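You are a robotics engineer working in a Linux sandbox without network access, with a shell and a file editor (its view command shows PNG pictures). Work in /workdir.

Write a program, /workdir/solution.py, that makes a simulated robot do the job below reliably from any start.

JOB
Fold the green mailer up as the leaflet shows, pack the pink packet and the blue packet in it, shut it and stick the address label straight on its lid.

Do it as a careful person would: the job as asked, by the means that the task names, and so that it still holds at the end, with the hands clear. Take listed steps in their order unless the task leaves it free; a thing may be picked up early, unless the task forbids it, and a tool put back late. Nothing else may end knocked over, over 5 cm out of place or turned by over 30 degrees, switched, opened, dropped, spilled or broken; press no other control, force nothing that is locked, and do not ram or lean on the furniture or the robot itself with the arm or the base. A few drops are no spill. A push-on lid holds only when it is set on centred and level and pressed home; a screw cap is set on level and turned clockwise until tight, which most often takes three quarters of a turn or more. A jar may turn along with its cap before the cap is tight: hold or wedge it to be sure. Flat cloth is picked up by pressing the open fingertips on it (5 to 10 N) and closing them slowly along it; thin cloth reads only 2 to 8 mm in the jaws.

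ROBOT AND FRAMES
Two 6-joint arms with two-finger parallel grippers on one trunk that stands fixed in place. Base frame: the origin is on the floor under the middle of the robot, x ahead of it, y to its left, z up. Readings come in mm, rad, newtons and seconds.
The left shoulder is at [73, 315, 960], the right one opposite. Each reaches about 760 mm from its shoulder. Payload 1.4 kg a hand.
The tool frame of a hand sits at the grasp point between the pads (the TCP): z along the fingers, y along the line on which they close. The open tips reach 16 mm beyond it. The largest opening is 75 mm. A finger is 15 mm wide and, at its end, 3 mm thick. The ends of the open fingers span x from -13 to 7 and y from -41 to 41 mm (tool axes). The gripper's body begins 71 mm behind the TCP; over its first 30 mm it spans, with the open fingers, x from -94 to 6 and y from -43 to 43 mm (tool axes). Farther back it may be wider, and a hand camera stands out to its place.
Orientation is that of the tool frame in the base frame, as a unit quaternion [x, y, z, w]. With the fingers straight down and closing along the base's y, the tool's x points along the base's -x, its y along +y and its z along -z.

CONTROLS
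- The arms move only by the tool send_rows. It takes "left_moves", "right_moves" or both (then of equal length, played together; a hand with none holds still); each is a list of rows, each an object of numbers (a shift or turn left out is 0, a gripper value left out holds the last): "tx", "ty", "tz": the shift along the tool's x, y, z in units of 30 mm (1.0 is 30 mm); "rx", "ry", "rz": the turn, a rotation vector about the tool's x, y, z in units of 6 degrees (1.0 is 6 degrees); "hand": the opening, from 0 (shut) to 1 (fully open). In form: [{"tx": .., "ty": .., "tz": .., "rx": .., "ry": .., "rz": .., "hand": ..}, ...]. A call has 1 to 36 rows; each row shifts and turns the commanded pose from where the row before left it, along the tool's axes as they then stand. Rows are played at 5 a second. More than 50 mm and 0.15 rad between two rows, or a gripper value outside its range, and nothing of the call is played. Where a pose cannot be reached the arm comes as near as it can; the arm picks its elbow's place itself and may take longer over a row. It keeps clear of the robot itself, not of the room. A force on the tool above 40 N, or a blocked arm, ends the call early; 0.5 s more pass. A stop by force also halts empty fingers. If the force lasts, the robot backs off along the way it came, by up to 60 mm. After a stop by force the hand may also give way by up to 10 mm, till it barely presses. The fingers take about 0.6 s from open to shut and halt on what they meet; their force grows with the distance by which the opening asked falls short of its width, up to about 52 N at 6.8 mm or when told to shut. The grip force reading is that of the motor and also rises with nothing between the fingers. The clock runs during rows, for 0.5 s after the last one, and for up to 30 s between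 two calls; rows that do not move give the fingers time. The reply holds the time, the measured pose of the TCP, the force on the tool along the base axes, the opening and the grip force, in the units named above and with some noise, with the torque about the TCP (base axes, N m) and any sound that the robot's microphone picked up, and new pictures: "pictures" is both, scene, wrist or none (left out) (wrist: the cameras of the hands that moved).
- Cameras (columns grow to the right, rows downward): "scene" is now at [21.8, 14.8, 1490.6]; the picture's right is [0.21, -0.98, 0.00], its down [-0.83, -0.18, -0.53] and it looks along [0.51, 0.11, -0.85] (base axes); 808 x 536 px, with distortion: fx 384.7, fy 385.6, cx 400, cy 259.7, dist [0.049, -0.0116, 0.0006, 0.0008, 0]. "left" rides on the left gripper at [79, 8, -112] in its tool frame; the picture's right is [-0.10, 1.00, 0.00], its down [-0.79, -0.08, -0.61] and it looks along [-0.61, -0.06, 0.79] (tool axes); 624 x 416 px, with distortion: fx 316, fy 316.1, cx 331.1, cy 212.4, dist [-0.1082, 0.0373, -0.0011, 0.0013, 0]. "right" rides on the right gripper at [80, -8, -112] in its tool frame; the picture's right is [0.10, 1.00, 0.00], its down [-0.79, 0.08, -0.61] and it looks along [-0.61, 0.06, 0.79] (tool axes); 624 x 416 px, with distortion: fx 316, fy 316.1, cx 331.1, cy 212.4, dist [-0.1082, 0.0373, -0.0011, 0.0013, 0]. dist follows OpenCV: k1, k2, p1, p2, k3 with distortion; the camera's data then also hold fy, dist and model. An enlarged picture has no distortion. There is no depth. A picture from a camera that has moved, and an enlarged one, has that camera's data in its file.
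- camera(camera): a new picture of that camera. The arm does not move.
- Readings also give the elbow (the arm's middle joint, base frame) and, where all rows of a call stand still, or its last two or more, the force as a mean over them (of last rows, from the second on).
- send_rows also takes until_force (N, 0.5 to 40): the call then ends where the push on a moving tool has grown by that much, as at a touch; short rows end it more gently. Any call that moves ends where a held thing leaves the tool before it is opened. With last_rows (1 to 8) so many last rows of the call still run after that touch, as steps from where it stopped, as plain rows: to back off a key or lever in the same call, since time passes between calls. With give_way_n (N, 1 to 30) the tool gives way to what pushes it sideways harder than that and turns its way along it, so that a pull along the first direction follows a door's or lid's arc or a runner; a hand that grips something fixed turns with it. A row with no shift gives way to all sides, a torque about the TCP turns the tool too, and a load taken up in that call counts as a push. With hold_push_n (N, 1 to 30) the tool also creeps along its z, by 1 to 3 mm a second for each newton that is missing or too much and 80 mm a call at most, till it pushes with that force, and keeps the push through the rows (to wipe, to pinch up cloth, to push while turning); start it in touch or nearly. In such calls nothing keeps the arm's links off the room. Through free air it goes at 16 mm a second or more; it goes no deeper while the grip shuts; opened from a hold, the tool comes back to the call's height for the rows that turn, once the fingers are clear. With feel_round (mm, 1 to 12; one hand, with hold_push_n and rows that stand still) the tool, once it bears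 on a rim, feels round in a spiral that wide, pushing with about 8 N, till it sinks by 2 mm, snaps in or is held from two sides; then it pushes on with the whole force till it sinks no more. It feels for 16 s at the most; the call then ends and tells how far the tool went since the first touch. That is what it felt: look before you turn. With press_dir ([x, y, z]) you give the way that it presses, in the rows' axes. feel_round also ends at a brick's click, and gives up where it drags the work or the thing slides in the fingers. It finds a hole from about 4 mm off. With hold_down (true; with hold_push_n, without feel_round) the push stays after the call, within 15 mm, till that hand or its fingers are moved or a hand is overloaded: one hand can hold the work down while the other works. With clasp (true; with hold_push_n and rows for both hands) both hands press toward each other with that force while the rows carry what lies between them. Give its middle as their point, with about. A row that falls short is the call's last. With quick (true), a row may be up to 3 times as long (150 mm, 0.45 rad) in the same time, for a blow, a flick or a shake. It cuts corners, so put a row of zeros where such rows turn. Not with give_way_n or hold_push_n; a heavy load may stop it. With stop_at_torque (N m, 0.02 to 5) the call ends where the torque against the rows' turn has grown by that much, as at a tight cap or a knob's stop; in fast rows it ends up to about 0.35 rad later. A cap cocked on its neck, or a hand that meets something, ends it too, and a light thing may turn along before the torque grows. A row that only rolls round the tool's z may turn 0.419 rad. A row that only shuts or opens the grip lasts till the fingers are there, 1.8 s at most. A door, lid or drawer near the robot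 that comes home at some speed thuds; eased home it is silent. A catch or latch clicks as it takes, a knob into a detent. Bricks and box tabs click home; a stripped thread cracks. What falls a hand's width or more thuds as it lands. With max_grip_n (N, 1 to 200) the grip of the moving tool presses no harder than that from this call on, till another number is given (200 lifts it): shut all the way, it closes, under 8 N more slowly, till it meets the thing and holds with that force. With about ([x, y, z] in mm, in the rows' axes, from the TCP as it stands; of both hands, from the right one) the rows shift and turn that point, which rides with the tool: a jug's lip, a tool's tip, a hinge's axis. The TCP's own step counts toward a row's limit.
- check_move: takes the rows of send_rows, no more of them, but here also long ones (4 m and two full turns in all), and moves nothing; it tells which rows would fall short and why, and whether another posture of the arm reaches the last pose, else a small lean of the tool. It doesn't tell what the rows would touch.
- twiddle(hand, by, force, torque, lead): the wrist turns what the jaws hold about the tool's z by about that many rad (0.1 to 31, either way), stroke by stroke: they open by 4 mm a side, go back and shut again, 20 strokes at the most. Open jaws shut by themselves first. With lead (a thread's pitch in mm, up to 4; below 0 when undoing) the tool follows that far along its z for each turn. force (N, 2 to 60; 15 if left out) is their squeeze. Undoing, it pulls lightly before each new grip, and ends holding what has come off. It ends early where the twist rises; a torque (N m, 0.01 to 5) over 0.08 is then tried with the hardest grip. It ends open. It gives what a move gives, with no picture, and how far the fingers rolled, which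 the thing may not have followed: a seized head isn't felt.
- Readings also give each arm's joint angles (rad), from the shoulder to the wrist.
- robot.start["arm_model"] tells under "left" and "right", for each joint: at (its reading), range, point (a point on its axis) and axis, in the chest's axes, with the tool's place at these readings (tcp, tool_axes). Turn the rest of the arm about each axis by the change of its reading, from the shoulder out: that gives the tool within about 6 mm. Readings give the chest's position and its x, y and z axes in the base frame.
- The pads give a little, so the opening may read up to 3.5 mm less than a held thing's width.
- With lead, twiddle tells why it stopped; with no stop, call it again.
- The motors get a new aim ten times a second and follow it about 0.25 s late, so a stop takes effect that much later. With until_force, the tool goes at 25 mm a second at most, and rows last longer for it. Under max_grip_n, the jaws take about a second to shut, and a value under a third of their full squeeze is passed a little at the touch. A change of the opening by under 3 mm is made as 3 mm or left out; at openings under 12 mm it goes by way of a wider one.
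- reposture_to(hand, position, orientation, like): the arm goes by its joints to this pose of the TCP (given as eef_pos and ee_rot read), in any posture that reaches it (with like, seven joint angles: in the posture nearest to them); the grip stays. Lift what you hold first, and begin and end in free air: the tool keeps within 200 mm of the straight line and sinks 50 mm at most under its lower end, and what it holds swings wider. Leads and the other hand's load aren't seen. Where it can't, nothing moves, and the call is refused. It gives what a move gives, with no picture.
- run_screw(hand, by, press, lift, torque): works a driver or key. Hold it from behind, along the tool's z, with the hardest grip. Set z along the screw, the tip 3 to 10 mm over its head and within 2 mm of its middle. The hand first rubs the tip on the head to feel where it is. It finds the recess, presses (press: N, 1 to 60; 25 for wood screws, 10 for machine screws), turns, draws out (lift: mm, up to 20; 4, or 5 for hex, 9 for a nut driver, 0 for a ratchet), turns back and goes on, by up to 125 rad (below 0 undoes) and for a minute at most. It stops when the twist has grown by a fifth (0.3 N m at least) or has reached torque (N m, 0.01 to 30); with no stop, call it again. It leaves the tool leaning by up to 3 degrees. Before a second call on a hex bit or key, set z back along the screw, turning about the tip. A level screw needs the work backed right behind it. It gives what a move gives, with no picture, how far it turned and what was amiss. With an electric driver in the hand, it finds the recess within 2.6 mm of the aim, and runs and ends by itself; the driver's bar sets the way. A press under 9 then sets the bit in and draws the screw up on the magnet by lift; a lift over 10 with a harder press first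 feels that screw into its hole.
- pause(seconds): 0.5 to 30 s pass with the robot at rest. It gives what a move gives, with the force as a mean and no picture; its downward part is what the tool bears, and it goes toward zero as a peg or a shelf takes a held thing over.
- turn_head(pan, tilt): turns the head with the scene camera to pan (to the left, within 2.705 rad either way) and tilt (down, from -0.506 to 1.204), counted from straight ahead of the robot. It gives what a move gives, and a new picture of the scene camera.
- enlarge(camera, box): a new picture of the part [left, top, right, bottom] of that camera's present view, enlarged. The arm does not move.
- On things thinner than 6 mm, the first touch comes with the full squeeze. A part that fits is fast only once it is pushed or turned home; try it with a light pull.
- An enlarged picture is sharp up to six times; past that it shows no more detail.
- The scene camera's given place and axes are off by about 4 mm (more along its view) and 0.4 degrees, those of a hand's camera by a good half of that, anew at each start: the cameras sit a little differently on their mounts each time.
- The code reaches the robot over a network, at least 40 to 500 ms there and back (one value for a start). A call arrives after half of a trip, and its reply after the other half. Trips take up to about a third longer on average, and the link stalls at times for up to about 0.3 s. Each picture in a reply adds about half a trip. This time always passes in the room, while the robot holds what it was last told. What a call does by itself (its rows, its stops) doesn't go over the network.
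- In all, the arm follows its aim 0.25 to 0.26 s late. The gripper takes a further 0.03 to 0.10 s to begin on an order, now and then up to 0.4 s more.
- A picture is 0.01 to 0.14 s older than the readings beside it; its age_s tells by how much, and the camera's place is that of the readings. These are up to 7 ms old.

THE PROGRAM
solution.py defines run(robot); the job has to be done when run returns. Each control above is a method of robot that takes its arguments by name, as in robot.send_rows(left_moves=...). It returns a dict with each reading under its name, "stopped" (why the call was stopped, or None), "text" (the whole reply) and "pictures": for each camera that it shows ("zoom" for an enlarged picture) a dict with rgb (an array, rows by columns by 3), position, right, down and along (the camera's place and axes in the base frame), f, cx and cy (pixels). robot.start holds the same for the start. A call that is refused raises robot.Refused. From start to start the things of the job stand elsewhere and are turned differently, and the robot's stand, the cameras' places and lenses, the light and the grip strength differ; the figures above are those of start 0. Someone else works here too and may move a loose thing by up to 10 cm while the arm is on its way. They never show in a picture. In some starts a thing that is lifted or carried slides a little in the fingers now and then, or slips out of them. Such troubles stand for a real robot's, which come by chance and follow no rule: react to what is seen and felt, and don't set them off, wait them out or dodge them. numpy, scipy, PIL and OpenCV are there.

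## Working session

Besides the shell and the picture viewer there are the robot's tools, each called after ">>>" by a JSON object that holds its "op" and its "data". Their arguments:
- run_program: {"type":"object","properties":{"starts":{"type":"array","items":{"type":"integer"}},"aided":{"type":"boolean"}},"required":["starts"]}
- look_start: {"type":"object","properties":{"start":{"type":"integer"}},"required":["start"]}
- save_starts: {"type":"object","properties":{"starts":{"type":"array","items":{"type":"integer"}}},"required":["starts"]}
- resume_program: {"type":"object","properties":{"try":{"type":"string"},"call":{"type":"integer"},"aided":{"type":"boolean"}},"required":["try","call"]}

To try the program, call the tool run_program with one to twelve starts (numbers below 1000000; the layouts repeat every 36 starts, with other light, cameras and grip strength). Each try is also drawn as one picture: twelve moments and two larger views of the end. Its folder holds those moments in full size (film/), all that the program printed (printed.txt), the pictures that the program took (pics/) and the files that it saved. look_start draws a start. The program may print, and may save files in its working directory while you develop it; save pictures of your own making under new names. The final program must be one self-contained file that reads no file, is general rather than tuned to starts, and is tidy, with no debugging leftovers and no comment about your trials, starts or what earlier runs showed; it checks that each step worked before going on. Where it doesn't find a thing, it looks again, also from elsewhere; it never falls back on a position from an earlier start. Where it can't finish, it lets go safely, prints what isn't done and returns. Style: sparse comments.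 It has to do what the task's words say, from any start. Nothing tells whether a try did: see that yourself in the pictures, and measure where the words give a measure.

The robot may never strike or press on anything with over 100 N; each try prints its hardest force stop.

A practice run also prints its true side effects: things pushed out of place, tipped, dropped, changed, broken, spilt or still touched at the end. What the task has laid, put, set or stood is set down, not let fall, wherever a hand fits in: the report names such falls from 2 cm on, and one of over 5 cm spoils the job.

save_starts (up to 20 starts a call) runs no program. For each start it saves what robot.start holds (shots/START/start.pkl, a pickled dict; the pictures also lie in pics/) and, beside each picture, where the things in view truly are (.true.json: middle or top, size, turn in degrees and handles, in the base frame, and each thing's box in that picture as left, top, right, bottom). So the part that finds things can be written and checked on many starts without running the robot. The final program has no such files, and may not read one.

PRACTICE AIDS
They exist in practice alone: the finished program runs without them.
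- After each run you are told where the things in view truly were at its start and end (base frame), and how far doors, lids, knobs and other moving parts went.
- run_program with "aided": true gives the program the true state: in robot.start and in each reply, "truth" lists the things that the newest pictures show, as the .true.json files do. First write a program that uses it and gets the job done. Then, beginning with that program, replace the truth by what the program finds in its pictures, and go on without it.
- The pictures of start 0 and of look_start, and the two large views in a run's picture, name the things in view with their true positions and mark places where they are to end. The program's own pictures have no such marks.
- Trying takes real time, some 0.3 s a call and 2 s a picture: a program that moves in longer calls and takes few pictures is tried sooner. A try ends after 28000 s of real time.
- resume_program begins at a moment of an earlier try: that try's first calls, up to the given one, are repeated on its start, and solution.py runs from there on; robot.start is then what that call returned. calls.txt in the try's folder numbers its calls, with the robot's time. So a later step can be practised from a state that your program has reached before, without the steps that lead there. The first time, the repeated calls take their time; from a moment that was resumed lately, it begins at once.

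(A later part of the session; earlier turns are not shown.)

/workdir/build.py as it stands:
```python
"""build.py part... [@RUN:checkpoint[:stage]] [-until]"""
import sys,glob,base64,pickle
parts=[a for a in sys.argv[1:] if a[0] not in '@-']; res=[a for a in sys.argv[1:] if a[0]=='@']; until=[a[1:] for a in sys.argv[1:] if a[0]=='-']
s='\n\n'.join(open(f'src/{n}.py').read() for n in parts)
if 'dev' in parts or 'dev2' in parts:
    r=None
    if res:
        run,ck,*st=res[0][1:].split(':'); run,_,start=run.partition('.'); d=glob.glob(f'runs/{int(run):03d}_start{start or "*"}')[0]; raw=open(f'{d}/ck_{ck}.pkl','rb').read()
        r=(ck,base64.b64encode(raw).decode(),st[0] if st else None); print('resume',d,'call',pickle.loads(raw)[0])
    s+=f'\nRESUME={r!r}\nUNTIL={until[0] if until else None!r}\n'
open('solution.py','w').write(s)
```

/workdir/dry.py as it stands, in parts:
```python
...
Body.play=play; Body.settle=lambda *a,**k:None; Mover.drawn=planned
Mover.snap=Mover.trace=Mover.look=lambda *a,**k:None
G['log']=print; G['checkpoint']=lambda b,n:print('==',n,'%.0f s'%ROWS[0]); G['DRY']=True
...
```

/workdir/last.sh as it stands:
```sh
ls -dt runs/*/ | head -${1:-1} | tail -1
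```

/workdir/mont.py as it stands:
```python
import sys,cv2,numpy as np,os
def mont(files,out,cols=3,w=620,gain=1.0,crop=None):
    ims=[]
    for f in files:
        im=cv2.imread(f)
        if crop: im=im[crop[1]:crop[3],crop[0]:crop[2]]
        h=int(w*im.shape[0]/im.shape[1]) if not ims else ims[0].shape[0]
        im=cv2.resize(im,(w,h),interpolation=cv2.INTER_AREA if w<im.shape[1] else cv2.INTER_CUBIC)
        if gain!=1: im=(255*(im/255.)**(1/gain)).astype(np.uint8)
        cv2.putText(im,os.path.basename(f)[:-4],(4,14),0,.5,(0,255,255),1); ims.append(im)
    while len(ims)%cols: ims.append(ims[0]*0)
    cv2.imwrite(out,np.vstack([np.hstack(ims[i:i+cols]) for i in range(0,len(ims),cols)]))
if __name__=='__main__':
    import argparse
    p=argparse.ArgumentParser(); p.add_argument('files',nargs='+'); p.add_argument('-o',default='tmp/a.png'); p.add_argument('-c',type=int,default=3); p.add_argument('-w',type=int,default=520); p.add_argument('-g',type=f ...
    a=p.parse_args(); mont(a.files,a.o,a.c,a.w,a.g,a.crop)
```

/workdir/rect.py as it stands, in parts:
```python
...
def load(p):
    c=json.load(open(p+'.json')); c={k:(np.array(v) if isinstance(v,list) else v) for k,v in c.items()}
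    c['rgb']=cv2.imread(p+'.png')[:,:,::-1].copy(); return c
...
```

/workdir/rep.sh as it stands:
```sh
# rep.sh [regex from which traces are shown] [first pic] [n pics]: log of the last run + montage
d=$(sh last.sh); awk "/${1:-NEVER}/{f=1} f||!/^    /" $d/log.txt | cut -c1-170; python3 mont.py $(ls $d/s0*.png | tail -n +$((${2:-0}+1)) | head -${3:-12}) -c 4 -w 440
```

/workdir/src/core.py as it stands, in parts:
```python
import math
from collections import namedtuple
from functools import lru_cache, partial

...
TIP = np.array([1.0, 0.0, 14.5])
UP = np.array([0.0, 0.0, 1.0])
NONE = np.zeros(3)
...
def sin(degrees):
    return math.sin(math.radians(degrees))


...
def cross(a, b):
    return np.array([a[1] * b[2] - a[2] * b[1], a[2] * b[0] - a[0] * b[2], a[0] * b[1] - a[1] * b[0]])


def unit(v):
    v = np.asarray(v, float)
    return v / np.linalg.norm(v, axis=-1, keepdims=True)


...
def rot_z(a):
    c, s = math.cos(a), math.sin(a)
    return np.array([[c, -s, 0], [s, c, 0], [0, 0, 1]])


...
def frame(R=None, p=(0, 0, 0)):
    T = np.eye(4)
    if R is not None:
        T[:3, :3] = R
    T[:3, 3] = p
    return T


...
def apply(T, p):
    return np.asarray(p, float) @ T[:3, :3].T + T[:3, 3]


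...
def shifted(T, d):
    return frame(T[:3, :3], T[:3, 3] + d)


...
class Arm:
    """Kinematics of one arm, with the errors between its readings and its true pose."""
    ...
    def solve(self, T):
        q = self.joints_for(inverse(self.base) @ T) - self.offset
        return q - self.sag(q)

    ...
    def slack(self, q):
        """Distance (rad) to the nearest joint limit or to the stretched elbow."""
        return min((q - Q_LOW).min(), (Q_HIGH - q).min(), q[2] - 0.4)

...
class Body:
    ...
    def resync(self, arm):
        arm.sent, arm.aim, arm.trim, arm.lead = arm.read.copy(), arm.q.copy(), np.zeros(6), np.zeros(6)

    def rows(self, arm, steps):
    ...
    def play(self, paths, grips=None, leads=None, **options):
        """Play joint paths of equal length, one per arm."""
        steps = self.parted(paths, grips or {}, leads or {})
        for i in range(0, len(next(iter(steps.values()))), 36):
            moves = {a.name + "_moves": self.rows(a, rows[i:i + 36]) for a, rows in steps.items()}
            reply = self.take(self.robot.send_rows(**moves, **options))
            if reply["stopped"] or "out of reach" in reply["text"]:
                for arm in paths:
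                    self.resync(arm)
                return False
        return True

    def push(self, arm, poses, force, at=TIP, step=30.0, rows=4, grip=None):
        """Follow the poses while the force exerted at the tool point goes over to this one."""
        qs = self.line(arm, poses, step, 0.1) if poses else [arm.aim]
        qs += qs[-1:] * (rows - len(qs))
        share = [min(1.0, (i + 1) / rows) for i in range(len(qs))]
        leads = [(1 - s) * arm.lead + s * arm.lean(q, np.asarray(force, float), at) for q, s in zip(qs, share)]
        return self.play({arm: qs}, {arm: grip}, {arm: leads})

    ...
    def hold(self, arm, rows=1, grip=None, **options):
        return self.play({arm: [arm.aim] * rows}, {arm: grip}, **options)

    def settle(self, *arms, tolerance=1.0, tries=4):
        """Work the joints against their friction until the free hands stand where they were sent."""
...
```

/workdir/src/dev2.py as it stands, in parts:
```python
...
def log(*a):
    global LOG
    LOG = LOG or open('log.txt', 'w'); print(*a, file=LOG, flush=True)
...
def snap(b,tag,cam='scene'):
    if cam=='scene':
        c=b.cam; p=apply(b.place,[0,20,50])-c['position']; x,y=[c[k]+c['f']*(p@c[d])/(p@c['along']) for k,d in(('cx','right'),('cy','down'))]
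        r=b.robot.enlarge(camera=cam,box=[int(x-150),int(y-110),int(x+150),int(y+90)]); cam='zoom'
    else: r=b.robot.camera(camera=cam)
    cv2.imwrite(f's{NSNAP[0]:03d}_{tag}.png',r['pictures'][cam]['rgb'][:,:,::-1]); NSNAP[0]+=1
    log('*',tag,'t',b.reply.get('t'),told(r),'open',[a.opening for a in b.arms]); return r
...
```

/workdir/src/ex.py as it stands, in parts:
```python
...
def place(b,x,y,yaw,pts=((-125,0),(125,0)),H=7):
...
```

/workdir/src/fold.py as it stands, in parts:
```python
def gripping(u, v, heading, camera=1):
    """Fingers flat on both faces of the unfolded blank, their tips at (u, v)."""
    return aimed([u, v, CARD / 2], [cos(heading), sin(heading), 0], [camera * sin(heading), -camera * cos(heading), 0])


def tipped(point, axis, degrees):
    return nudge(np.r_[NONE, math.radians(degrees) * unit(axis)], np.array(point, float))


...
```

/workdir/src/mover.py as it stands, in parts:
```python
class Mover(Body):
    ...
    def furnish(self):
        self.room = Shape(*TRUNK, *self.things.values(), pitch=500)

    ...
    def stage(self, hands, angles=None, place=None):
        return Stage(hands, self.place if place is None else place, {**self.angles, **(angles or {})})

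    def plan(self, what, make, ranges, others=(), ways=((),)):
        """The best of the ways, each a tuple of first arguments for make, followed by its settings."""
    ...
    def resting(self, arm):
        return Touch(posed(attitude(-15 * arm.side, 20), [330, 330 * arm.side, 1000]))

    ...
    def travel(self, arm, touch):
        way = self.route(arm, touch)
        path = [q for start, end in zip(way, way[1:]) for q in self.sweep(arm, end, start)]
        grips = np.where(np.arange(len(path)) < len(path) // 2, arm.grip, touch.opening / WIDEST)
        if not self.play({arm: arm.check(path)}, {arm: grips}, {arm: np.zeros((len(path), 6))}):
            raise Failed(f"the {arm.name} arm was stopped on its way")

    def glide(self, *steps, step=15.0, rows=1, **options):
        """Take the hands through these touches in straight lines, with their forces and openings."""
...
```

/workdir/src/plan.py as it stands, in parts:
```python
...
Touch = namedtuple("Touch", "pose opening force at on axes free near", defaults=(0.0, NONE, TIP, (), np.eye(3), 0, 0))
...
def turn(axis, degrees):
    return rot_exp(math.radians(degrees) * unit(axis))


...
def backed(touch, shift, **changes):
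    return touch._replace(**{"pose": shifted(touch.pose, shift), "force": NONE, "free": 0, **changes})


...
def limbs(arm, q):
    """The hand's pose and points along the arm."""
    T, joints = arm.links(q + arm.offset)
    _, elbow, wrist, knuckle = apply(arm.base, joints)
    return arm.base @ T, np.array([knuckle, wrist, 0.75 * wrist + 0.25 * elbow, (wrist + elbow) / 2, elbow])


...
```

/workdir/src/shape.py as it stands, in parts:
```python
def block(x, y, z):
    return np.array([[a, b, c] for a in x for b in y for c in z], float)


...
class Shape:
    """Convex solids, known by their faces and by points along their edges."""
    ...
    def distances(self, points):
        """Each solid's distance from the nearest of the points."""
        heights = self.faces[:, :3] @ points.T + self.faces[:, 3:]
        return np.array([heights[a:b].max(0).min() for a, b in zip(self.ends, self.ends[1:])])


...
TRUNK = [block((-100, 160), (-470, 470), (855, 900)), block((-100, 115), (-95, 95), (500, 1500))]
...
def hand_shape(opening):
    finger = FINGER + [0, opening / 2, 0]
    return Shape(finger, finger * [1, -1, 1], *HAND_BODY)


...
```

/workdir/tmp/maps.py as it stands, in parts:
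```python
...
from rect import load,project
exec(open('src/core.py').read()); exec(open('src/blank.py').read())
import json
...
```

```bash
cd /workdir && tail -30 runs/060_start25/log.txt | cut -c1-330; tail -4 runs/060_start25/calls.txt | cut -c1-400; grep -h "held" runs/*/log.txt | cut -c1-300 | head; cat src/ex.py
```

```text
    r miss [-3.3  3.2  0.6] F [4.3 0.4 0. ] extra [-2.4  0.6] read [ 3.8  0.6 -0. ]
    l miss [-3.9 -1.5 -2.1] F [3.3 0.1 0. ] extra [-1.9] read [2.6 1.2 1.8]
    r miss [-0.4 -0.8  0.8] F [4.3 2.1 0. ] extra [-2.6  0.4] read [1.5 3.  0.3]
    l miss [-2.6 -1.1 -2.2] F [3.1 0.  0. ] extra [-2.3] read [0.6 0.4 0.3]
    r miss [-0.5 -0.8  1. ] F [4.3 2.1 0. ] extra [-2.8  0.2] read [ 2.2  4.  -1.2]
    l miss [-2.8 -0.7 -2.3] F [3.1 0.  0. ] extra [-2.7] read [ 2.9 -0.1  2.4]
    r miss [-0.3 -0.9  0.5] F [4.3 2.1 0. ] extra [-3. -0.] read [1.9 2.3 0.5]
    l miss [-2.3 -0.2 -2.5] F [3.1 0.  0. ] extra [-3.] read [-0.2  0.7  0. ]
    r miss [-0.4 -0.9  0.9] F [4.3 2.1 0. ] extra [-3.2 -0.3] read [1.8 2.4 0.1]
    l miss [-1.7 -0.9 -2.2] F [3.1 0.  0. ] extra [-3.2] read [ 1.   0.5 -0.5]
* tuck t 800.4 green [397, 34, 741] -71 tilt 0 Li=90 Lo=90 Lt=90 Lw=103 Ri=87 Rt=93 Rw=93 back=91 front=90 lid=54 tuck=112 open [0.0, 41.4]
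    r miss [-3.8  1.5  2.2] F [4.2 3.2 0. ] extra [-0.8 -0.2] read [ 2.4  3.  -0.5]
    l miss [-2.7 -1.8 -2.8] F [3.1 0.  0. ] extra [-0.4] read [ 0.8  0.  -0.4]
    r miss [-2.9  0.3  0.6] F [4.2 3.2 0. ] extra [-1.5 -0.5] read [ 2.1  4.2 -1.8]
    l miss [-3.8 -1.5 -2.4] F [3.1 0.  0. ] extra [-0.9] read [4.  0.3 1.5]
    r miss [-2.5 -0.2  2. ] F [4.2 3.2 0. ] extra [-2.2 -0.9] read [ 3.2  1.2 -0.1]
    l miss [-4.4 -1.4 -2.7] F [3.1 0.  0. ] extra [-1.6] read [-0.7  1.4  0. ]
    r miss [-2.3 -0.2  1.1] F [4.2 3.2 0. ] extra [-2.8 -1.2] read [1.1 1.4 0.3]
    l miss [-3.1 -1.9 -2.8] F [3.1 0.  0. ] extra [-2.] read [1.7 0.9 0.2]
    r miss [-2.6 -0.2  1.7] F [4.2 3.2 0. ] extra [-3.5 -1.6] read [2.  1.4 0.1]
    l miss [-3.3 -0.9 -3.3] F [3.1 0.  0. ] extra [-2.5] read [0.6 0.8 1. ]
    r miss [-2.4 -0.2  1. ] F [4.2 3.2 0. ] extra [-4. -2.] read [ 1.3  2.2 -0.2]
    l miss [-2.3 -2.  -2.4] F [3.1 0.  0. ] extra [-2.8] read [2.  0.1 0.6]
* tuck t 806.0 green [397, 33, 741] -70 tilt 0 Li=90 Lo=90 Lt=90 Lw=103 Rfe=90 Rt=93 Rw=93 back=91 front=90 lid=57 tuck=114 open [0.0, 41.7]
    r miss [-3.8  1.5  3.1] F [ 4.4  3.6 -0. ] extra [-0.7 -0.1] read [ 7.7  4.7 -0.3]
    l miss [-2.6 -2.2 -3.1] F [3.6 0.1 0. ] extra [-0.4] read [-0.1 -1.9 -3.9]
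!! 808.3 stopped in row 1 (right hand): the held thing left the tool; the commanded pose is now the measured one
FAILED a hand was stopped
* failed t 808.3 green [397, 33, 741] -70 tilt 0 Li=90 Lo=90 Lt=90 Lw=103 Rfe=90 Ri=87 Rt=93 Rw=93 back=91 front=90 lid=61 tuck=115 open [0.0, 41.7]
== ck end call 483 t 808.3 real 244
480 806.1 s camera
481 807.2 s send_rows
482 808.3 s send_rows
483 808.5 s enlarge
!! 393.5 stopped in row 2 (right hand): the held thing left the tool; the commanded pose is now the measured one
!! 647.0 stopped in row 1 (right hand): the held thing left the tool; the commanded pose is now the measured one
!! 808.3 stopped in row 1 (right hand): the held thing left the tool; the commanded pose is now the measured one
def make(robot):
    b=Body(robot); preset(b); b.angles={}; return b
def both(b,TL,TR,n): b.play({a:[a.solve(blend(a.goal,T,(i+1)/n)) for i in range(n)] for a,T in zip(b.arms,(TL,TR))})
def along(heading,pitch):
    """fingers' direction and camera side for a hand pitched toward heading (mailer frame, 0=+u)"""
    return [cos(heading)*sin(pitch),sin(heading)*sin(pitch),-cos(pitch)],[-cos(heading),-sin(heading),0]
def drag(b):
    L,R=b.arms
    HL=aimed([-70,30,3],[sin(35),0,-cos(35)],[0,-1,0]); HR=aimed([70,30,3],[-sin(35),0,-cos(35)],[0,-1,0])
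    b.B=B=frame(rot_z(-math.pi/2),[390,-8.6,740])
    b.swing({L:L.solve(shifted(B@HL,[0,0,60])),R:R.solve(shifted(B@HR,[0,0,60]))},{L:0,R:0})
    both(b,shifted(B@HL,[0,0,-12]),shifted(B@HR,[0,0,-12]),8)
    B2=shifted(B,[50,0,0])
    both(b,shifted(B2@HL,[0,0,-12]),shifted(B2@HR,[0,0,-12]),8)
    both(b,shifted(B2@HL,[0,0,80]),shifted(B2@HR,[0,0,80]),8)
    b.B=shifted(B,[25,0,0]); b.B=true_blank(b)
def pin(b,a,H,force,grip=0):
    b.swing({a:a.solve(shifted(H,[0,0,45]))},{a:grip}); b.move(a,shifted(H,[0,0,4])); b.settle(a)
    b.push(a,[H],[0,0,-force]); show(b,'pin',a)
def unpin(b,a,up=60):
    b.push(a,[],[0,0,0],rows=3); b.move(a,shifted(a.goal,[0,0,up]))
def watcher(b,a,eye,target,up=(0,0,1)):
    """put the hand camera at eye looking at target (mailer frame)"""
    C=np.array([79,8*a.side,-112.]); look=unit([-.61,-.06*a.side,.79]); down=unit([-.79,-.08*a.side,-.61]); down=unit(down-look*(down@look))
    d=unit(np.subtract(target,eye)); dn=-unit(np.array(up,float)-d*(d@up))
    Rm=np.column_stack([d,dn,np.cross(d,dn)])@np.column_stack([look,down,np.cross(look,down)]).T
    return b.B@frame(Rm,np.array(eye)-Rm@C)
def wrench(a):
    """force and torque exerted about the tip from joint trail"""
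    tau=(a.joints_for(a.sent)-a.q-LAG*a.way)*STIFFNESS
    return tau
UP=np.array([0,0,1.])
def turn(axis,deg): return rot_exp(math.radians(deg)*unit(axis))
def edge_lift(b,a,crease,out,length,cam,pitch=0,top=32,H=24,N=14):
    B=b.B; out=np.array(out,float); crease=np.array(crease,float); axis=np.cross(out,UP)
    R0=aimed([0,0,0],-UP,cam)[:3,:3]@rot_y(-math.radians(pitch)); s=np.sign(R0[:,1]@out)
    o=min(72,length+10); x=1+min(4,pitch/4)
    IN=np.array([x,-s*(o/2+1),14.5]); OUT=np.array([x,s*o/2,14.5])
    def pose(t,p,at): Rm=turn(axis,t)@R0; return B@frame(Rm,p-Rm@at)
    O=lambda d,w:pose(-6,crease+out*(length+d)+UP*w,OUT)
    E=lambda t,w=3:pose(t,crease+out*(length-4-o)+UP*w,IN)
    b.swing({a:a.solve(O(8,40))},{a:o/75}); b.move(a,O(8,5)); b.settle(a)
    b.move(a,O(7,1)); b.settle(a,tries=2); b.move(a,O(-3,1),step=2); b.settle(a,tries=2); show(b,'nudged',a)
    b.move(a,E(-2.5),turn=.02); b.push(a,[E(-2.5)],[0,0,-H],IN+[0,s*6,0]); show(b,'down',a)
    b.hold(a,3,0,max_grip_n=N); show(b,'shut',a)
    b.push(a,[E(t) for t in np.arange(1,top+.1,3)],[0,0,-H],IN); show(b,'up',a); snap(b,'up',a.name)
    b.hold(a,2,min(1,(o+4)/75)); b.push(a,[E(top-8,6)],[0,0,0],rows=3); b.play({a:[a.solve(E(10,45))]},{a:1},max_grip_n=200); snap(b,'free',a.name)
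def place(b,x,y,yaw,pts=((-125,0),(125,0)),H=7):
    B=b.B; y0=math.atan2(B[1,0],B[0,0]); y1=math.radians(yaw)
    def at(s): return frame(rot_z(y0+s*wrap(y1-y0)),B[:3,3]+s*(np.array([x,y,740])-B[:3,3]))
    tip=lambda a,s,w=3:apply(at(s),[*pts[a.side<0],w])
    def Q(a,s,w): return a.solve(aimed(tip(a,s,w),[.25,-.25*a.side,-1],[-1,0,0]))
    def go(ss,ws,fs):
        P={a:[Q(a,s,w) for s,w in zip(ss,ws)] for a in b.arms}
        b.play(P,None,{a:[a.lean(q,f*(D[a]-UP*H)) for q,f in zip(P[a],fs)] for a in b.arms})
    b.swing({a:Q(a,0,50) for a in b.arms},{a:0 for a in b.arms}); D={a:np.zeros(3) for a in b.arms}
    go([0]*5,[30,15,6,3,3],[0,0,0,.5,1])
    n=int(max(np.linalg.norm(tip(a,1)-tip(a,0)) for a in b.arms)/15)+1
    D={a:unit(tip(a,.1)-tip(a,0))*.5*H for a in b.arms}
    for s in list(np.arange(1,n+1)/n)+[1]*3:
        go([s,s],[3,3],[1,1])
        for a in b.arms:
            d=D[a]+.7*a.shortfall()*[1,1,0]; D[a]=d*min(1,1.2*H/np.linalg.norm(d))
    show(b,'dragged',*b.arms); go([1]*5,[3,3,20,45,70],[.5,0,0,0,0])
    b.B=at(1); b.B=true_blank(b)
def moment(k,a,rest=0): return k*max(0,min(a-rest,.44*a+5))
def arc(b,a,pose,angles,hinge,axis,torque,at=TIP,key=None,band=(-5,5),limit=5,tol=4):
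    B=b.B; h=apply(B,hinge); ax=B[:3,:3]@unit(axis); slip=np.zeros(2); extra=0.
    def polar(p): d=p-h; r=d-ax*(d@ax); return np.linalg.norm(r),d@ax,unit(r)
    for i,t in enumerate(angles):
        T=pose(t); rho,along_,rad=polar(apply(T,at)); tang=np.cross(ax,rad); last=i==len(angles)-1
        for k in range(6 if last else 3):
            b.stride(a,shifted(T,rad*slip[0]+ax*slip[1]),(torque(t)/(rho+slip[0])+extra)*tang,at,1 if k else 2)
            r1,a1,rad1=polar(apply(a.pose,at)); lag=-rho*math.atan2(rad1@tang,rad1@rad)
            if DRY: lag=0
            else: slip=np.clip([r1-rho,a1-along_],[band[0],-5],[band[1],5])
            extra=np.clip(extra+lag*(.8/(tang@a.give(at)@tang+1)+.04),-limit,limit)
            log('  arc%d'%t,'lag %.1f rho %.1f ax %.1f F %.1f extra %.1f'%(lag,r1,a1-along_,torque(t)/rho,extra))
            if lag<(1.5 if last else tol): break
        if key: b.angles[key]=t
        if DRY: show(b,'arc%d'%t,a)
        if lag>15: snap(b,'failed',a.name); raise Failed('arc')
```

```bash
cd /workdir && python3 - <<'E'
import re
s=open('src/core.py').read()
old=s[s.index('            if reply["stopped"] or "out of reach" in reply["text"]:\n                for arm in paths:'):s.index('    def push(self')]
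new='''            if reply["stopped"] or "out of reach" in reply["text"]:
                for arm in paths:
                    self.resync(arm)
                # Card that eases between open jaws ends a call like a lost load; the rest is played on.
                eased = re.search(r"row (\\d+).*held thing", reply["text"])
                if not eased:
                    return False
                rest = {arm: list(zip(*rows[i + int(eased[1]) - 1:])) for arm, rows in steps.items()}
                return self.play(*({arm: parts[k] for arm, parts in rest.items()} for k in range(3)), **options)
        return True

'''
s=s.replace(old,new).replace('import math\n','import math\nimport re\n')
open('src/core.py','w').write(s)
E
python3 build.py core blank shape plan mover fold lid dev2 cal25 g1 @59:tuck
```

```text
resume runs/059_start25 call 442
```

>>> {"op": "resume_program", "data": {"try": "runs/059_start25", "call": 442, "aided": true}}

```text
start 25: the program ran to its end; ended at 855 s after 73 calls; force stops 0; side effects: none; picture: runs/061_start25/film.png
truly, at the start (base frame, mm): green mailer middle [390.0, -9.0, 742.0], turned -90.0 degrees; pink packet middle [367.0, 291.0, 749.0], turned -114.0 degrees; green mailer inside top [394.0, -9.0, 743.0], turned -90.0 degrees; blue packet middle [596.0, 221.0, 749.0], turned 99.0 degrees; address label middle [543.0, -362.0, 815.0], turned -86.0 degrees; green mailer right front ear middle [301.0, -120.0, 742.0], turned to -0.0 degrees (shut 90.0, open 0.0); green mailer right outer wall middle [390.0, -129.0, 742.0], turned to 0.0 degrees (shut 90.0, open 0.0); green mailer right wall top middle [390.0, -163.0, 742.0], turned to -0.0 degrees (shut 90.0, open 0.0); green mailer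 right inner wall middle [390.0, -198.0, 742.0], turned to -0.0 degrees (shut 90.0, open 0.0); green mailer front wall middle [300.0, -9.0, 742.0], turned to -0.0 degrees (shut 90.0, open 0.0); green mailer left front ear middle [301.0, 102.0, 742.0], turned to 0.0 degrees (shut 90.0, open 0.0); green mailer right back ear middle [479.0, -120.0, 742.0], turned to -0.0 degrees (shut 90.0, open 0.0); green mailer left wall top middle [390.0, 146.0, 742.0], turned to -0.0 degrees (shut 90.0, open 0.0); green mailer left outer wall middle [390.0, 111.0, 742.0], turned to 0.0 degrees (shut 90.0, open 0.0); green mailer left inner wall middle [390.0, 181.0, 742.0], turned to -0.0 degrees (shut 90.0, open 0.0); green mailer back wall middle [481.0, -8.0, 742.0], turned to -0.1 degrees (shut 90.0, open 0.0)
truly, at the end (base frame, mm): green mailer middle [384.0, 23.0, 741.0], turned -68.0 degrees; pink packet middle [367.0, 291.0, 749.0], turned -114.0 degrees; blue packet middle [595.0, 222.0, 749.0], turned 98.0 degrees; address label middle [543.0, -362.0, 815.0], turned -86.0 degrees; green mailer back wall middle [438.0, 45.0, 773.0], turned to 90.8 degrees (shut 90.0, open 0.0); green mailer lid middle [384.0, 24.0, 802.0], turned to 91.5 degrees (shut 90.0, open 0.0); green mailer front wall middle [328.0, 1.0, 773.0], turned to 89.4 degrees (shut 90.0, open 0.0); green mailer tuck flap middle [331.0, 2.0, 772.0], turned to 88.1 degrees (shut 90.0, open 0.0); green mailer right wall top middle [415.0, -56.0, 804.0], turned to 92.7 degrees (shut 90.0, open 0.0); green mailer left lid wing middle [358.0, 90.0, 779.0], turned to 103.2 degrees (shut 90.0, open 0.0); green mailer left wall top middle [352.0, 102.0, 805.0], turned to 89.5 degrees (shut 90.0, open 0.0);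 green mailer right lid wing middle [413.0, -47.0, 779.0], turned to 93.4 degrees (shut 90.0, open 0.0); green mailer left inner wall middle [353.0, 99.0, 774.0], turned to 89.8 degrees (shut 90.0, open 0.0); green mailer right inner wall middle [414.0, -52.0, 773.0], turned to 86.6 degrees (shut 90.0, open 0.0); green mailer left outer wall middle [351.0, 105.0, 773.0], turned to 89.6 degrees (shut 90.0, open 0.0); green mailer right outer wall middle [417.0, -59.0, 773.0], turned to 89.6 degrees (shut 90.0, open 0.0)
truly, parts that move: green mailer right front ear turns from 90 (shut) to 0 (open) degrees: -0 at the start, -0 to 89.5 on the way, 89.5 at the end; green mailer right outer wall turns from 90 (shut) to 0 (open) degrees: 0 at the start, 0 to 89.6 on the way, 89.6 at the end; green mailer right wall top turns from 90 (shut) to 0 (open) degrees: -0 at the start, -0 to 92.8 on the way, 92.7 at the end; green mailer right inner wall turns from 90 (shut) to 0 (open) degrees: -0 at the start, -0 to 86.6 on the way, 86.6 at the end; green mailer front wall turns from 90 (shut) to 0 (open) degrees: -0 at the start, -0 to 90.5 on the way, 89.4 at the end; green mailer left front ear turns from 90 (shut) to 0 (open) degrees: 0 at the start, 0 to 89.5 on the way, 89.5 at the end; green mailer right back ear turns from 90 (shut) to 0 (open) degrees: -0 at the start, -0 to -0 on the way, -0 at the end; green mailer left wall top turns from 90 (shut) to 0 (open) degrees: -0 at the start, -0 to 89.6 on the way, 89.5 at the end
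```

```bash
cd /workdir && sh rep.sh "!!" 4 8
```

```text
* look t 764.9 green [389, 48, 741] -66 tilt 0 Lfe=90 Li=90 Lo=90 Lt=90 Lw=104 Rt=93 Rw=94 back=91 front=90 lid=14 tuck=57 open [59.6, 0.0]
plan shut the lid [ 18.5  20.  -26.   52.   28.8 109.8] {}
* tuck t 787.8 green [397, 34, 741] -72 tilt 0 Li=90 Lo=90 Lt=90 Lw=103 Ri=87 Rt=93 Rw=93 back=91 front=90 lid=45 tuck=82 open [0.0, 56.6]
* tuck t 791.8 green [397, 35, 741] -71 tilt 0 Li=90 Lo=90 Lt=90 Lw=103 Ri=87 Rt=93 Rw=93 back=91 front=90 lid=47 tuck=101 open [0.0, 56.8]
* tuck t 800.6 green [399, 38, 741] -69 tilt 0 Li=90 Lo=90 Lt=90 Lw=103 Ri=87 Rt=93 Rw=93 back=91 front=90 lid=57 tuck=106 open [0.0, 40.6]
* tuck t 806.1 green [396, 37, 741] -67 tilt 0 Li=90 Lo=90 Lt=90 Lw=103 Rfe=90 Rt=93 Rw=93 back=91 front=90 lid=60 tuck=110 open [0.0, 40.9]
* tuck t 811.7 green [397, 36, 741] -67 tilt 0 Li=90 Lt=90 Lw=103 Rfe=90 Ri=87 Rt=93 Rw=93 back=91 front=90 lid=63 tuck=112 open [0.0, 40.9]
* tuck t 817.3 green [396, 35, 741] -66 tilt 0 Li=90 Lt=90 Lw=103 Rfe=90 Ri=87 Rt=93 Rw=93 back=91 front=90 lid=68 tuck=113 open [0.0, 44.5]
* free t 819.0 green [388, 30, 741] -67 tilt 0 Lt=90 Lw=103 Rfe=90 Ri=87 Ro=90 Rt=93 Rw=93 back=91 front=90 lid=67 tuck=104 open [0.0, 56.0]
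* down t 827.7 green [382, 23, 741] -68 tilt 0 Lfe=90 Lw=103 Rfe=90 Ri=87 Ro=90 Rt=93 Rw=93 back=91 front=89 lid=89 tuck=90 open [0.0, 56.0]
* pressed t 829.4 green [381, 21, 741] -68 tilt 0 Lfe=90 Lw=103 Rfe=90 Ri=87 Ro=90 Rt=93 Rw=93 back=91 front=89 lid=91 tuck=88 open [0.0, 56.6]
== ck shut call 512 t 843.7 real 131
* look t 843.7 green [384, 23, 741] -68 tilt 0 Li=90 Lt=90 Lw=103 Rfe=90 Ri=87 Rt=93 Rw=93 back=91 front=89 lid=92 tuck=88 open [0.0, 56.0]
* look t 843.7 green [384, 23, 741] -68 tilt 0 Li=90 Lt=90 Lw=103 Rfe=90 Ri=87 Rt=93 Rw=93 back=91 front=89 lid=92 tuck=88 open [0.0, 56.0]
== ck end call 515 t 843.7 real 140
```

View /workdir/tmp/a.png

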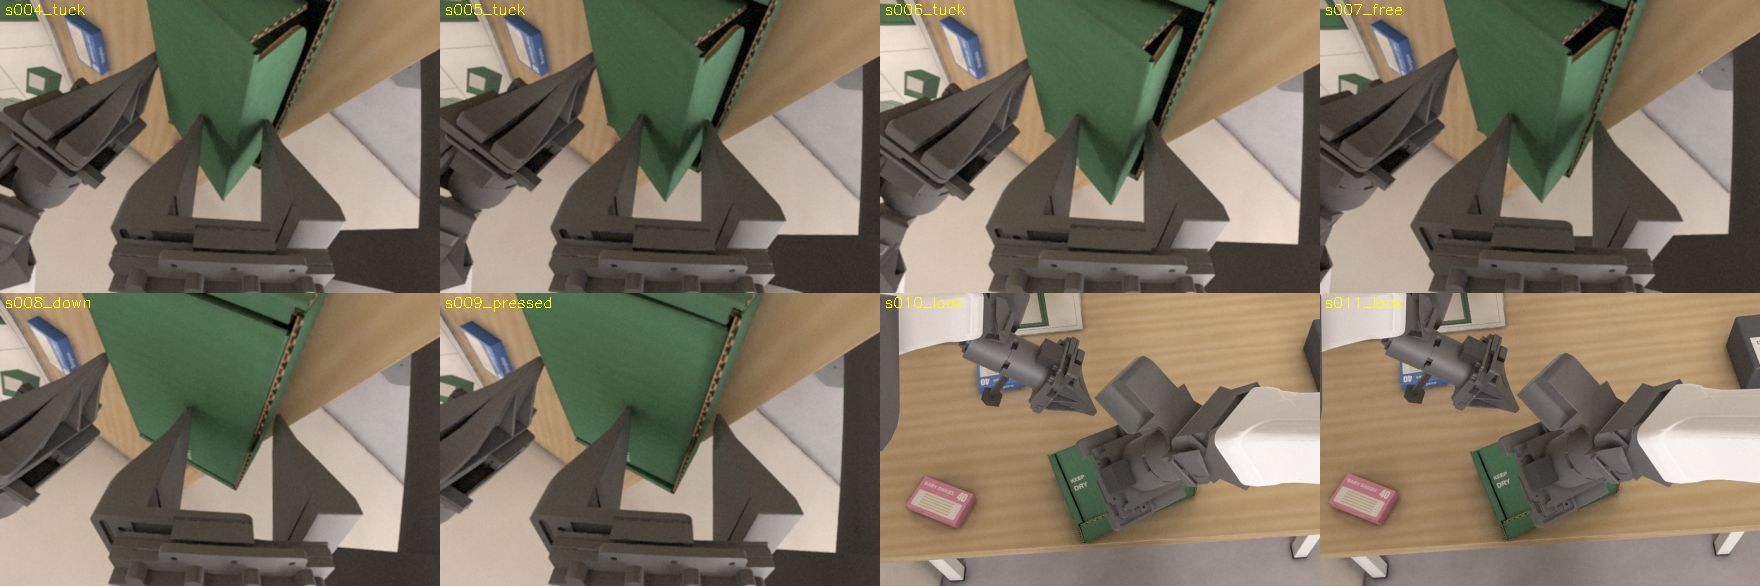

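```bash
cd /workdir && python3 - <<'E'
import json,glob
for f in sorted(glob.glob('shots/25/pics/*scene*.true.json')):
    for t in json.load(open(f)):
        if 'mailer ' not in t['name'] or 'inside' in t['name']: print(t)
E
cat > src/g2.py <<'E'
def lab(b,tag,cam):
    if cam=='scene':
        keep=b.place; b.place=shifted(b.right.goal,[30,0,-50]); b.place[:3,:3]=np.eye(3); r=b.snap(tag); b.place=keep
    else: r=b.snap(tag,cam)
    log('     ',[{k:v for k,v in t.items() if k not in('box','boxes')} for t in r['truth'] if 'label' in t['name']], 'tip',apply(b.right.pose,TIP),b.right.force)
def watcher(a,eye,target,up=UP):
    C=np.array([79,8*a.side,-112.]); look=unit([-.61,-.06*a.side,.79]); down=unit([-.79,-.08*a.side,-.61]); down=unit(down-look*(down@look))
    d=unit(np.subtract(target,eye)); dn=-unit(np.array(up,float)-d*(d@up))
    Rm=np.column_stack([d,dn,np.cross(d,dn)])@np.column_stack([look,down,np.cross(look,down)]).T
    return frame(Rm,np.array(eye)-Rm@C)
def peel(b):
    L,R=b.arms
    box=lambda x,y,yaw,a,c,h:apply(frame(rot_z(math.radians(yaw)),[x,y,740]),block((-a/2,a/2),(-c/2,c/2),(0,h)))
    b.things['feeder']=box(580,-359,-86,120,118,75); b.furnish()
    b.label=P=frame(turn(UP,-86),[543,-362,815-1.5])
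    held=lambda P,u,slant,cam=1:Touch(P@gripping(u,-36,90+slant,cam))
    s=b.plan('take label',lambda c,*s:[b.stage({R:held(P,*s,c)}),b.stage({R:backed(held(P,*s,c),-50*P[:3,1])})],[(0,-20,20),(0,-40,40)],ways=[(1,),(-1,)])
    b.travel(L,b.resting(L))
    t=held(P,*s[1:],s[0])
    b.travel(R,backed(t,-50*P[:3,1],opening=24)); lab(b,'near','right'); lab(b,'near','scene')
    b.travel(L,Touch(watcher(L,[540,-60,930],[540,-360,830]),60)); lab(b,'near','left')
    b.glide({R:backed(t,NONE,opening=24)}); b.settle(R); lab(b,'in','right')
    b.hold(R,1,0); lab(b,'shut','right')
    b.held=t
def peel2(b):
    L,R=b.arms; t=b.held; P=b.label
    for up,on in((8,0),(20,3),(35,8),(50,16),(70,30),(100,30)):
        b.glide({R:backed(t,up*UP+on*P[:3,1])},step=5); lab(b,'up%d'%up,'left')
    lab(b,'up','right'); lab(b,'up','scene')
STAGES={'peel':peel,'peel2':peel2}
E
python3 build.py core blank shape plan mover fold lid dev2 cal25 g1 g2 @61:shut:peel && sed -i 's/^Mover.snap=Mover.trace=Mover.look=lambda \*a,\*\*k:None/Mover.trace=Mover.look=lambda *a,**k:None; Mover.snap=lambda *a,**k:{"truth":[]}/' dry.py && python3 dry.py label
```

```text
resume runs/061_start25 call 512
plan take label [-1.  19.  37.9] {'right joints': (-8, 1), 'right room': (10, 0)}
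   joints right [-0.73, 1.11, 2.12, -1.62, 0.09, 1.39]Traceback (most recent call last):
  File "<stdin>", line 4, in <module>
TypeError: string indices must be integers, not 'str'
Traceback (most recent call last):
  File "/workdir/dry.py", line 43, in <module>
    try: G['run'](Fake())
         ~~~~~~~~^^^^^^^^
  File "/workdir/solution.py", line 1297, in run
    def run(robot): staged(robot,None,STAGES,fix)
                    ~~~~~~^^^^^^^^^^^^^^^^^^^^^^^
  File "/workdir/solution.py", line 1263, in staged
    try: stages[n](b)
         ~~~~~~~~~^^^
  File "/workdir/solution.py", line 1316, in peel
    s=b.plan('take label',lambda c,*s:[b.stage({R:held(P,*s,c)}),b.stage({R:backed(held(P,*s,c),-50*P[:3,1])})],[(0,-20,20),(0,-40,40)],ways=[(1,),(-1,)])
  File "/workdir/solution.py", line 646, in plan
    raise Failed(f"there is no room to {what}")
sol.Failed: there is no room to take label
```

```bash
cd /workdir && python3 - <<'E'
import json,glob
d=json.load(open(sorted(glob.glob('shots/25/pics/*scene*.true.json'))[0]))
print(d.keys())
for t in d['things'] if 'things' in d else d[list(d)[0]]:
    if 'mailer ' not in t['name'] or 'inside' in t['name']: print(t)
E
cat summ.py; python3 summ.py | cut -c1-200
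```

```text
dict_keys(['time_s', 'things'])
{'name': 'green mailer', 'centre': [390.0, -9.0, 742.0], 'size': [176.0, 118.0, 3.0], 'yaw': -90.0, 'tilt': 0, 'foot_top_z': [740.0, 743.0], 'box': [354, 268, 437, 320]}
{'name': 'pink packet', 'centre': [367.0, 291.0, 749.0], 'size': [82.0, 50.0, 18.0], 'yaw': -114.0, 'tilt': 0, 'foot_top_z': [740.0, 758.0], 'box': [231, 294, 279, 326]}
{'name': 'green mailer inside', 'top': [394.0, -9.0, 743.0], 'size': [132.0, 91.0], 'yaw': -90.0}
{'name': 'blue packet', 'centre': [596.0, 221.0, 749.0], 'size': [82.0, 50.0, 18.0], 'yaw': 99.0, 'tilt': 0, 'foot_top_z': [740.0, 758.0], 'box': [304, 223, 312, 230]}
{'name': 'address label', 'centre': [543.0, -362.0, 815.0], 'size': [100.0, 92.0, 0.0], 'yaw': -86.0, 'tilt': 0, 'foot_top_z': [814.0, 816.0], 'box': [519, 195, 575, 230]}
import json,glob,pickle,numpy as np
for s in range(36):
    th={}
    try:
        for c in ['scene','left','right']:
            for t in json.load(open(f'shots/{s}/pics/000_{c}.true.json'))['things']: th[t['name']]=t
    except FileNotFoundError: continue
    o=f'{s:2d} '
    for n in ['green mailer','pink packet','blue packet','address label']:
        t=th.get(n)
        o+=f"| {t['centre']} {t['size']} {t['yaw']} " if t else '| none '
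    print(o.replace('.0',''))
    if s<1: print(list(th))
 0 | [430, 100, 742] [176, 118, 3] -122 | [414, 411, 749] [82, 50, 18] 113 | [561, 435, 749] [82, 50, 18] -86 | [653, -192, 815] [100, 92, 0] -121 
['green mailer', 'pink packet', 'green mailer inside', 'blue packet', 'address label', 'green mailer right inner wall', 'green mailer right wall top', 'green mailer right front ear', 'green mailer rig
 1 | [377, -92, 741] [176, 118, 3] -89 | [364, 213, 749] [82, 50, 18] -16 | [454, 333, 749] [82, 50, 18] 12 | [414, -404, 815] [100, 92, 0] -73 
 2 | [411, -113, 741] [176, 118, 3] -120 | [587, 105, 749] [82, 50, 18] 84 | [511, 258, 749] [82, 50, 18] 47 | [604, -450, 815] [100, 92, 0] -104 
 3 | [419, -120, 742] [176, 118, 3] -89 | [240, 92, 749] [82, 50, 18] 17 | [358, 181, 749] [82, 50, 18] -41 | [419, -448, 815] [100, 92, 0] -70 
 4 | [508, -123, 742] [176, 118, 3] 8 | [577, 227, 749] [82, 50, 18] -63 | [428, 245, 749] [82, 50, 18] -33 | [441, -462, 815] [100, 92, 0] -72 
 5 | [364, -8, 742] [176, 118, 3] -2 | [286, 386, 749] [82, 50, 18] 111 | [451, 397, 749] [82, 50, 18] -107 | [395, -253, 815] [100, 92, 0] -109 
 6 | [439, 66, 742] [176, 118, 3] -87 | [293, 384, 749] [82, 50, 18] 34 | [441, 268, 752] [82, 50, 18] -117 | [540, -277, 815] [100, 92, 0] -57 
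 7 | [484, -113, 742] [176, 118, 3] -120 | [351, 186, 749] [82, 50, 18] 98 | [498, 286, 749] [82, 50, 18] -90 | [427, -411, 815] [100, 92, 0] -98 
 8 | [350, -8, 741] [176, 118, 3] -91 | [356, 340, 749] [82, 50, 18] 138 | [517, 209, 749] [82, 50, 18] -39 | [591, -331, 815] [100, 92, 0] -93 
 9 | [321, -78, 741] [176, 118, 3] -73 | [318, 300, 749] [82, 50, 18] -88 | [428, 393, 749] [82, 50, 18] -37 | [453, -270, 815] [100, 92, 0] -115 
10 | [396, -167, 742] [176, 118, 3] 30 | [372, 278, 749] [82, 50, 18] -53 | [493, 213, 749] [82, 50, 18] -2 | [415, -412, 815] [100, 92, 0] -71 
11 | [291, -127, 741] [176, 118, 3] -124 | [425, 162, 749] [82, 50, 18] -113 | [298, 149, 749] [82, 50, 18] 90 | [215, -498, 815] [100, 92, 0] -83 
12 | [393, -107, 741] [176, 118, 3] -57 | [340, 386, 749] [82, 50, 18] 166 | [467, 262, 749] [82, 50, 18] -14 | [540, -362, 815] [100, 92, 0] -64 
13 | [262, 51, 741] [176, 118, 3] -90 | [260, 275, 752] [82, 50, 18] 151 | [402, 276, 749] [82, 50, 18] -61 | [490, -376, 815] [100, 92, 0] -70 
14 | [402, -167, 741] [176, 118, 3] -131 | [444, 182, 749] [82, 50, 18] -141 | [542, 79, 749] [82, 50, 18] -20 | [424, -445, 815] [100, 92, 0] -135 
15 | [414, -119, 742] [176, 118, 3] 53 | [300, 194, 749] [82, 50, 18] 147 | [453, 172, 749] [82, 50, 18] -168 | [555, -394, 815] [100, 92, 0] -60 
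16 | [422, 19, 741] [176, 118, 3] -101 | [418, 415, 749] [82, 50, 18] -9 | [523, 308, 749] [82, 50, 18] -142 | [390, -309, 815] [100, 92, 0] -78 
17 | [441, 16, 742] [176, 118, 3] 132 | [265, 335, 749] [82, 50, 18] -41 | [391, 377, 749] [82, 50, 18] 142 | [431, -332, 815] [100, 92, 0] -67 
18 | [437, 10, 742] [176, 118, 3] 1 | [276, 454, 749] [82, 50, 18] 28 | [403, 393, 749] [82, 50, 18] 63 | [455, -195, 815] [100, 92, 0] -95 
19 | [478, -121, 742] [176, 118, 3] 3 | [407, 319, 749] [82, 50, 18] -148 | [544, 274, 749] [82, 50, 18] -17 | [436, -360, 815] [100, 92, 0] -90 
20 | [292, 103, 742] [176, 118, 3] -93 | [502, 311, 749] [82, 50, 18] -19 | [245, 272, 752] [82, 50, 18] -2 | [327, -263, 815] [100, 92, 0] -113 
21 | [555, -184, 742] [176, 118, 3] 38 | [433, 166, 749] [82, 50, 18] -124 | [454, 323, 749] [82, 50, 18] 146 | [636, -414, 815] [100, 92, 0] -119 
22 | [258, -178, 741] [176, 118, 3] -97 | [263, 212, 749] [82, 50, 18] -2 | [482, 59, 749] [82, 50, 18] 129 | [331, -516, 815] [100, 92, 0] -100 
23 | [412, -130, 741] [176, 118, 3] -128 | [411, 222, 749] [82, 50, 18] 30 | [531, 218, 749] [82, 50, 18] 109 | [544, -412, 815] [100, 92, 0] -113 
24 | [436, -132, 741] [176, 118, 3] -105 | [416, 154, 749] [82, 50, 18] 43 | [543, 253, 749] [82, 50, 18] 24 | [624, -416, 815] [100, 92, 0] -122 
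25 | [390, -9, 742] [176, 118, 3] -90 | [367, 291, 749] [82, 50, 18] -114 | [596, 221, 749] [82, 50, 18] 99 | [543, -362, 815] [100, 92, 0] -86 
26 | [477, -65, 741] [176, 118, 3] -118 | [556, 313, 749] [82, 50, 18] 113 | [649, 197, 749] [82, 50, 18] -134 | [544, -396, 815] [100, 92, 0] -82 
27 | [535, -111, 742] [176, 118, 3] 85 | [475, 291, 749] [82, 50, 18] 174 | [516, 187, 749] [82, 50, 18] -34 | [389, -369, 815] [100, 92, 0] -124 
28 | [376, 46, 741] [176, 118, 3] -101 | [546, 224, 749] [82, 50, 18] 124 | [393, 351, 749] [82, 50, 18] -81 | [507, -321, 815] [100, 92, 0] -119 
29 | [466, -84, 741] [176, 118, 3] -117 | [374, 210, 749] [82, 50, 18] -122 | [562, 274, 749] [82, 50, 18] -114 | [440, -447, 815] [100, 92, 0] -71 
30 | [384, -34, 742] [176, 118, 3] 133 | [333, 243, 749] [82, 50, 18] 161 | [494, 350, 749] [82, 50, 18] -51 | [523, -282, 815] [100, 92, 0] -130 
31 | [408, 77, 741] [176, 118, 3] -127 | [470, 357, 749] [82, 50, 18] 62 | [572, 190, 752] [82, 50, 18] -88 | [466, -357, 815] [100, 92, 0] -72 
32 | [431, -192, 742] [176, 118, 3] 30 | [280, 202, 749] [82, 50, 18] -103 | [328, 321, 749] [82, 50, 18] 37 | [401, -422, 815] [100, 92, 0] -69 
33 | [397, 99, 742] [176, 118, 3] -124 | [346, 318, 749] [82, 50, 18] 11 | [521, 385, 749] [82, 50, 18] -151 | [403, -238, 815] [100, 92, 0] -99 
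34 | [450, 72, 742] [176, 118, 3] -129 | [327, 400, 749] [82, 50, 18] 59 | [487, 391, 749] [82, 50, 18] 136 | [394, -340, 815] [100, 92, 0] -71 
35 | [446, -103, 742] [176, 118, 3] -125 | [461, 283, 749] [82, 50, 18] -135 | [608, 197, 749] [82, 50, 18] -55 | [456, -352, 815] [100, 92, 0] -121 
```

```bash
cd /workdir && cat > tmp/lab1.py <<'E'
import json,sys
G={}; exec('\n'.join(open(f'/workdir/src/{n}.py').read() for n in 'core blank shape plan mover fold'.split()),G); globals().update(G)
def truth(s):
    th={}
    for c in ['scene','left','right']:
        for t in json.load(open(f'/workdir/shots/{s}/pics/000_{c}.true.json'))['things']: th[t['name']]=t
    return th
A=Arm('right'); room=Shape(*TRUNK,pitch=500)
for s in range(36):
    t=truth(s)['address label']; P=frame(turn(UP,t['yaw']),t['centre']); o=f"{s:2d} {t['centre'][:2]} {t['yaw']}"
    for lim in (20,45,70,100):
        best=None
        for dip in range(0,91,5):
            for slant in sorted(range(-lim,lim+1,5),key=abs):
                for cam in(1,-1):
                    T=P@tipped([0,-36,0],[-1,0,0],dip)@gripping(40*np.sign(slant)*(abs(slant)>30),-36,90+slant,cam)
                    ok=True
                    for U in(T,shifted(T,-22*P[:3,1])):
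                        q=A.solve(U)
                        if A.slack(q)*math.sin(q[4])<.05 or math.sin(q[4])<.25: ok=False;break
                        if min(room.distances(apply(U,hand_shape(24).points)).min(),room.distances(limbs(A,q)[1]).min()-45)<5: ok=False;break
                    if ok: best=(dip,slant,cam);break
                if best:break
            if best:break
        o+=f' | {best}'
    print(o)
E
python3 tmp/lab1.py
```

```text
 0 [653.0, -192.0] -121.0 | (0, 0, 1) | (0, 0, 1) | (0, 0, 1) | (0, 0, 1)
 1 [414.0, -404.0] -73.0 | (20, 10, -1) | (15, 30, -1) | (15, 30, -1) | (15, 30, -1)
 2 [604.0, -450.0] -104.0 | (10, 10, -1) | (0, 40, -1) | (0, 40, -1) | (0, 40, -1)
 3 [419.0, -448.0] -70.0 | (15, 0, -1) | (15, 0, -1) | (15, 0, -1) | (15, 0, -1)
 4 [441.0, -462.0] -72.0 | (15, 0, -1) | (15, 0, -1) | (15, 0, -1) | (15, 0, -1)
 5 [395.0, -253.0] -109.0 | (25, -10, 1) | (15, -35, 1) | (15, -35, 1) | (15, -35, 1)
 6 [540.0, -277.0] -57.0 | (5, 10, -1) | (5, 10, -1) | (5, 10, -1) | (5, 10, -1)
 7 [427.0, -411.0] -98.0 | (30, 20, -1) | (15, -40, 1) | (15, -40, 1) | (15, -40, 1)
 8 [591.0, -331.0] -93.0 | (15, -5, 1) | (5, -35, 1) | (5, -35, 1) | (5, -35, 1)
 9 [453.0, -270.0] -115.0 | (10, -5, 1) | (10, -5, 1) | (10, -5, 1) | (10, -5, 1)
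10 [415.0, -412.0] -71.0 | (15, 10, -1) | (15, 10, -1) | (15, 10, -1) | (15, 10, -1)
11 [215.0, -498.0] -83.0 | (50, 20, -1) | (30, 25, -1) | (30, 25, -1) | (30, 25, -1)
12 [540.0, -362.0] -64.0 | (5, 5, -1) | (5, 5, -1) | (5, 5, -1) | (5, 5, -1)
13 [490.0, -376.0] -70.0 | (10, 5, -1) | (10, 5, -1) | (10, 5, -1) | (10, 5, -1)
14 [424.0, -445.0] -135.0 | (10, -15, 1) | (10, -15, 1) | (10, -15, 1) | (10, -15, 1)
15 [555.0, -394.0] -60.0 | (5, 0, -1) | (5, 0, -1) | (5, 0, -1) | (5, 0, -1)
16 [390.0, -309.0] -78.0 | (35, 10, -1) | (15, 45, -1) | (15, 45, -1) | (15, 45, -1)
17 [431.0, -332.0] -67.0 | (10, 10, -1) | (10, 10, -1) | (10, 10, -1) | (10, 10, -1)
18 [455.0, -195.0] -95.0 | (10, -20, 1) | (10, -20, 1) | (10, -20, 1) | (10, -20, 1)
19 [436.0, -360.0] -90.0 | (30, 15, -1) | (15, 30, -1) | (15, 30, -1) | (15, 30, -1)
20 [327.0, -263.0] -113.0 | (55, -15, 1) | (40, -40, 1) | (40, -40, 1) | (40, -40, 1)
21 [636.0, -414.0] -119.0 | (0, -15, 1) | (0, -15, 1) | (0, -15, 1) | (0, -15, 1)
22 [331.0, -516.0] -100.0 | (45, 5, -1) | (20, 35, -1) | (20, 35, -1) | (20, 35, -1)
23 [544.0, -412.0] -113.0 | (10, -20, 1) | (5, -35, 1) | (5, -35, 1) | (5, -35, 1)
24 [624.0, -416.0] -122.0 | (0, -20, 1) | (0, -20, 1) | (0, -20, 1) | (0, -20, 1)
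25 [543.0, -362.0] -86.0 | (10, 20, -1) | (10, 20, -1) | (10, 20, -1) | (10, 20, -1)
26 [544.0, -396.0] -82.0 | (10, 10, -1) | (5, 25, -1) | (5, 25, -1) | (5, 25, -1)
27 [389.0, -369.0] -124.0 | (15, -15, 1) | (15, -15, 1) | (15, -15, 1) | (15, -15, 1)
28 [507.0, -321.0] -119.0 | (10, -5, 1) | (10, -5, 1) | (10, -5, 1) | (10, -5, 1)
29 [440.0, -447.0] -71.0 | (15, 0, -1) | (15, 0, -1) | (15, 0, -1) | (15, 0, -1)
30 [523.0, -282.0] -130.0 | (5, 0, 1) | (5, 0, 1) | (5, 0, 1) | (5, 0, 1)
31 [466.0, -357.0] -72.0 | (10, 10, -1) | (10, 10, -1) | (10, 10, -1) | (10, 10, -1)
32 [401.0, -422.0] -69.0 | (15, 5, -1) | (15, 5, -1) | (15, 5, -1) | (15, 5, -1)
33 [403.0, -238.0] -99.0 | (25, -20, 1) | (15, -40, 1) | (15, -40, 1) | (15, -40, 1)
34 [394.0, -340.0] -71.0 | (25, 20, -1) | (15, 35, -1) | (15, 35, -1) | (15, 35, -1)
35 [456.0, -352.0] -121.0 | (10, -15, 1) | (10, -15, 1) | (10, -15, 1) | (10, -15, 1)
```

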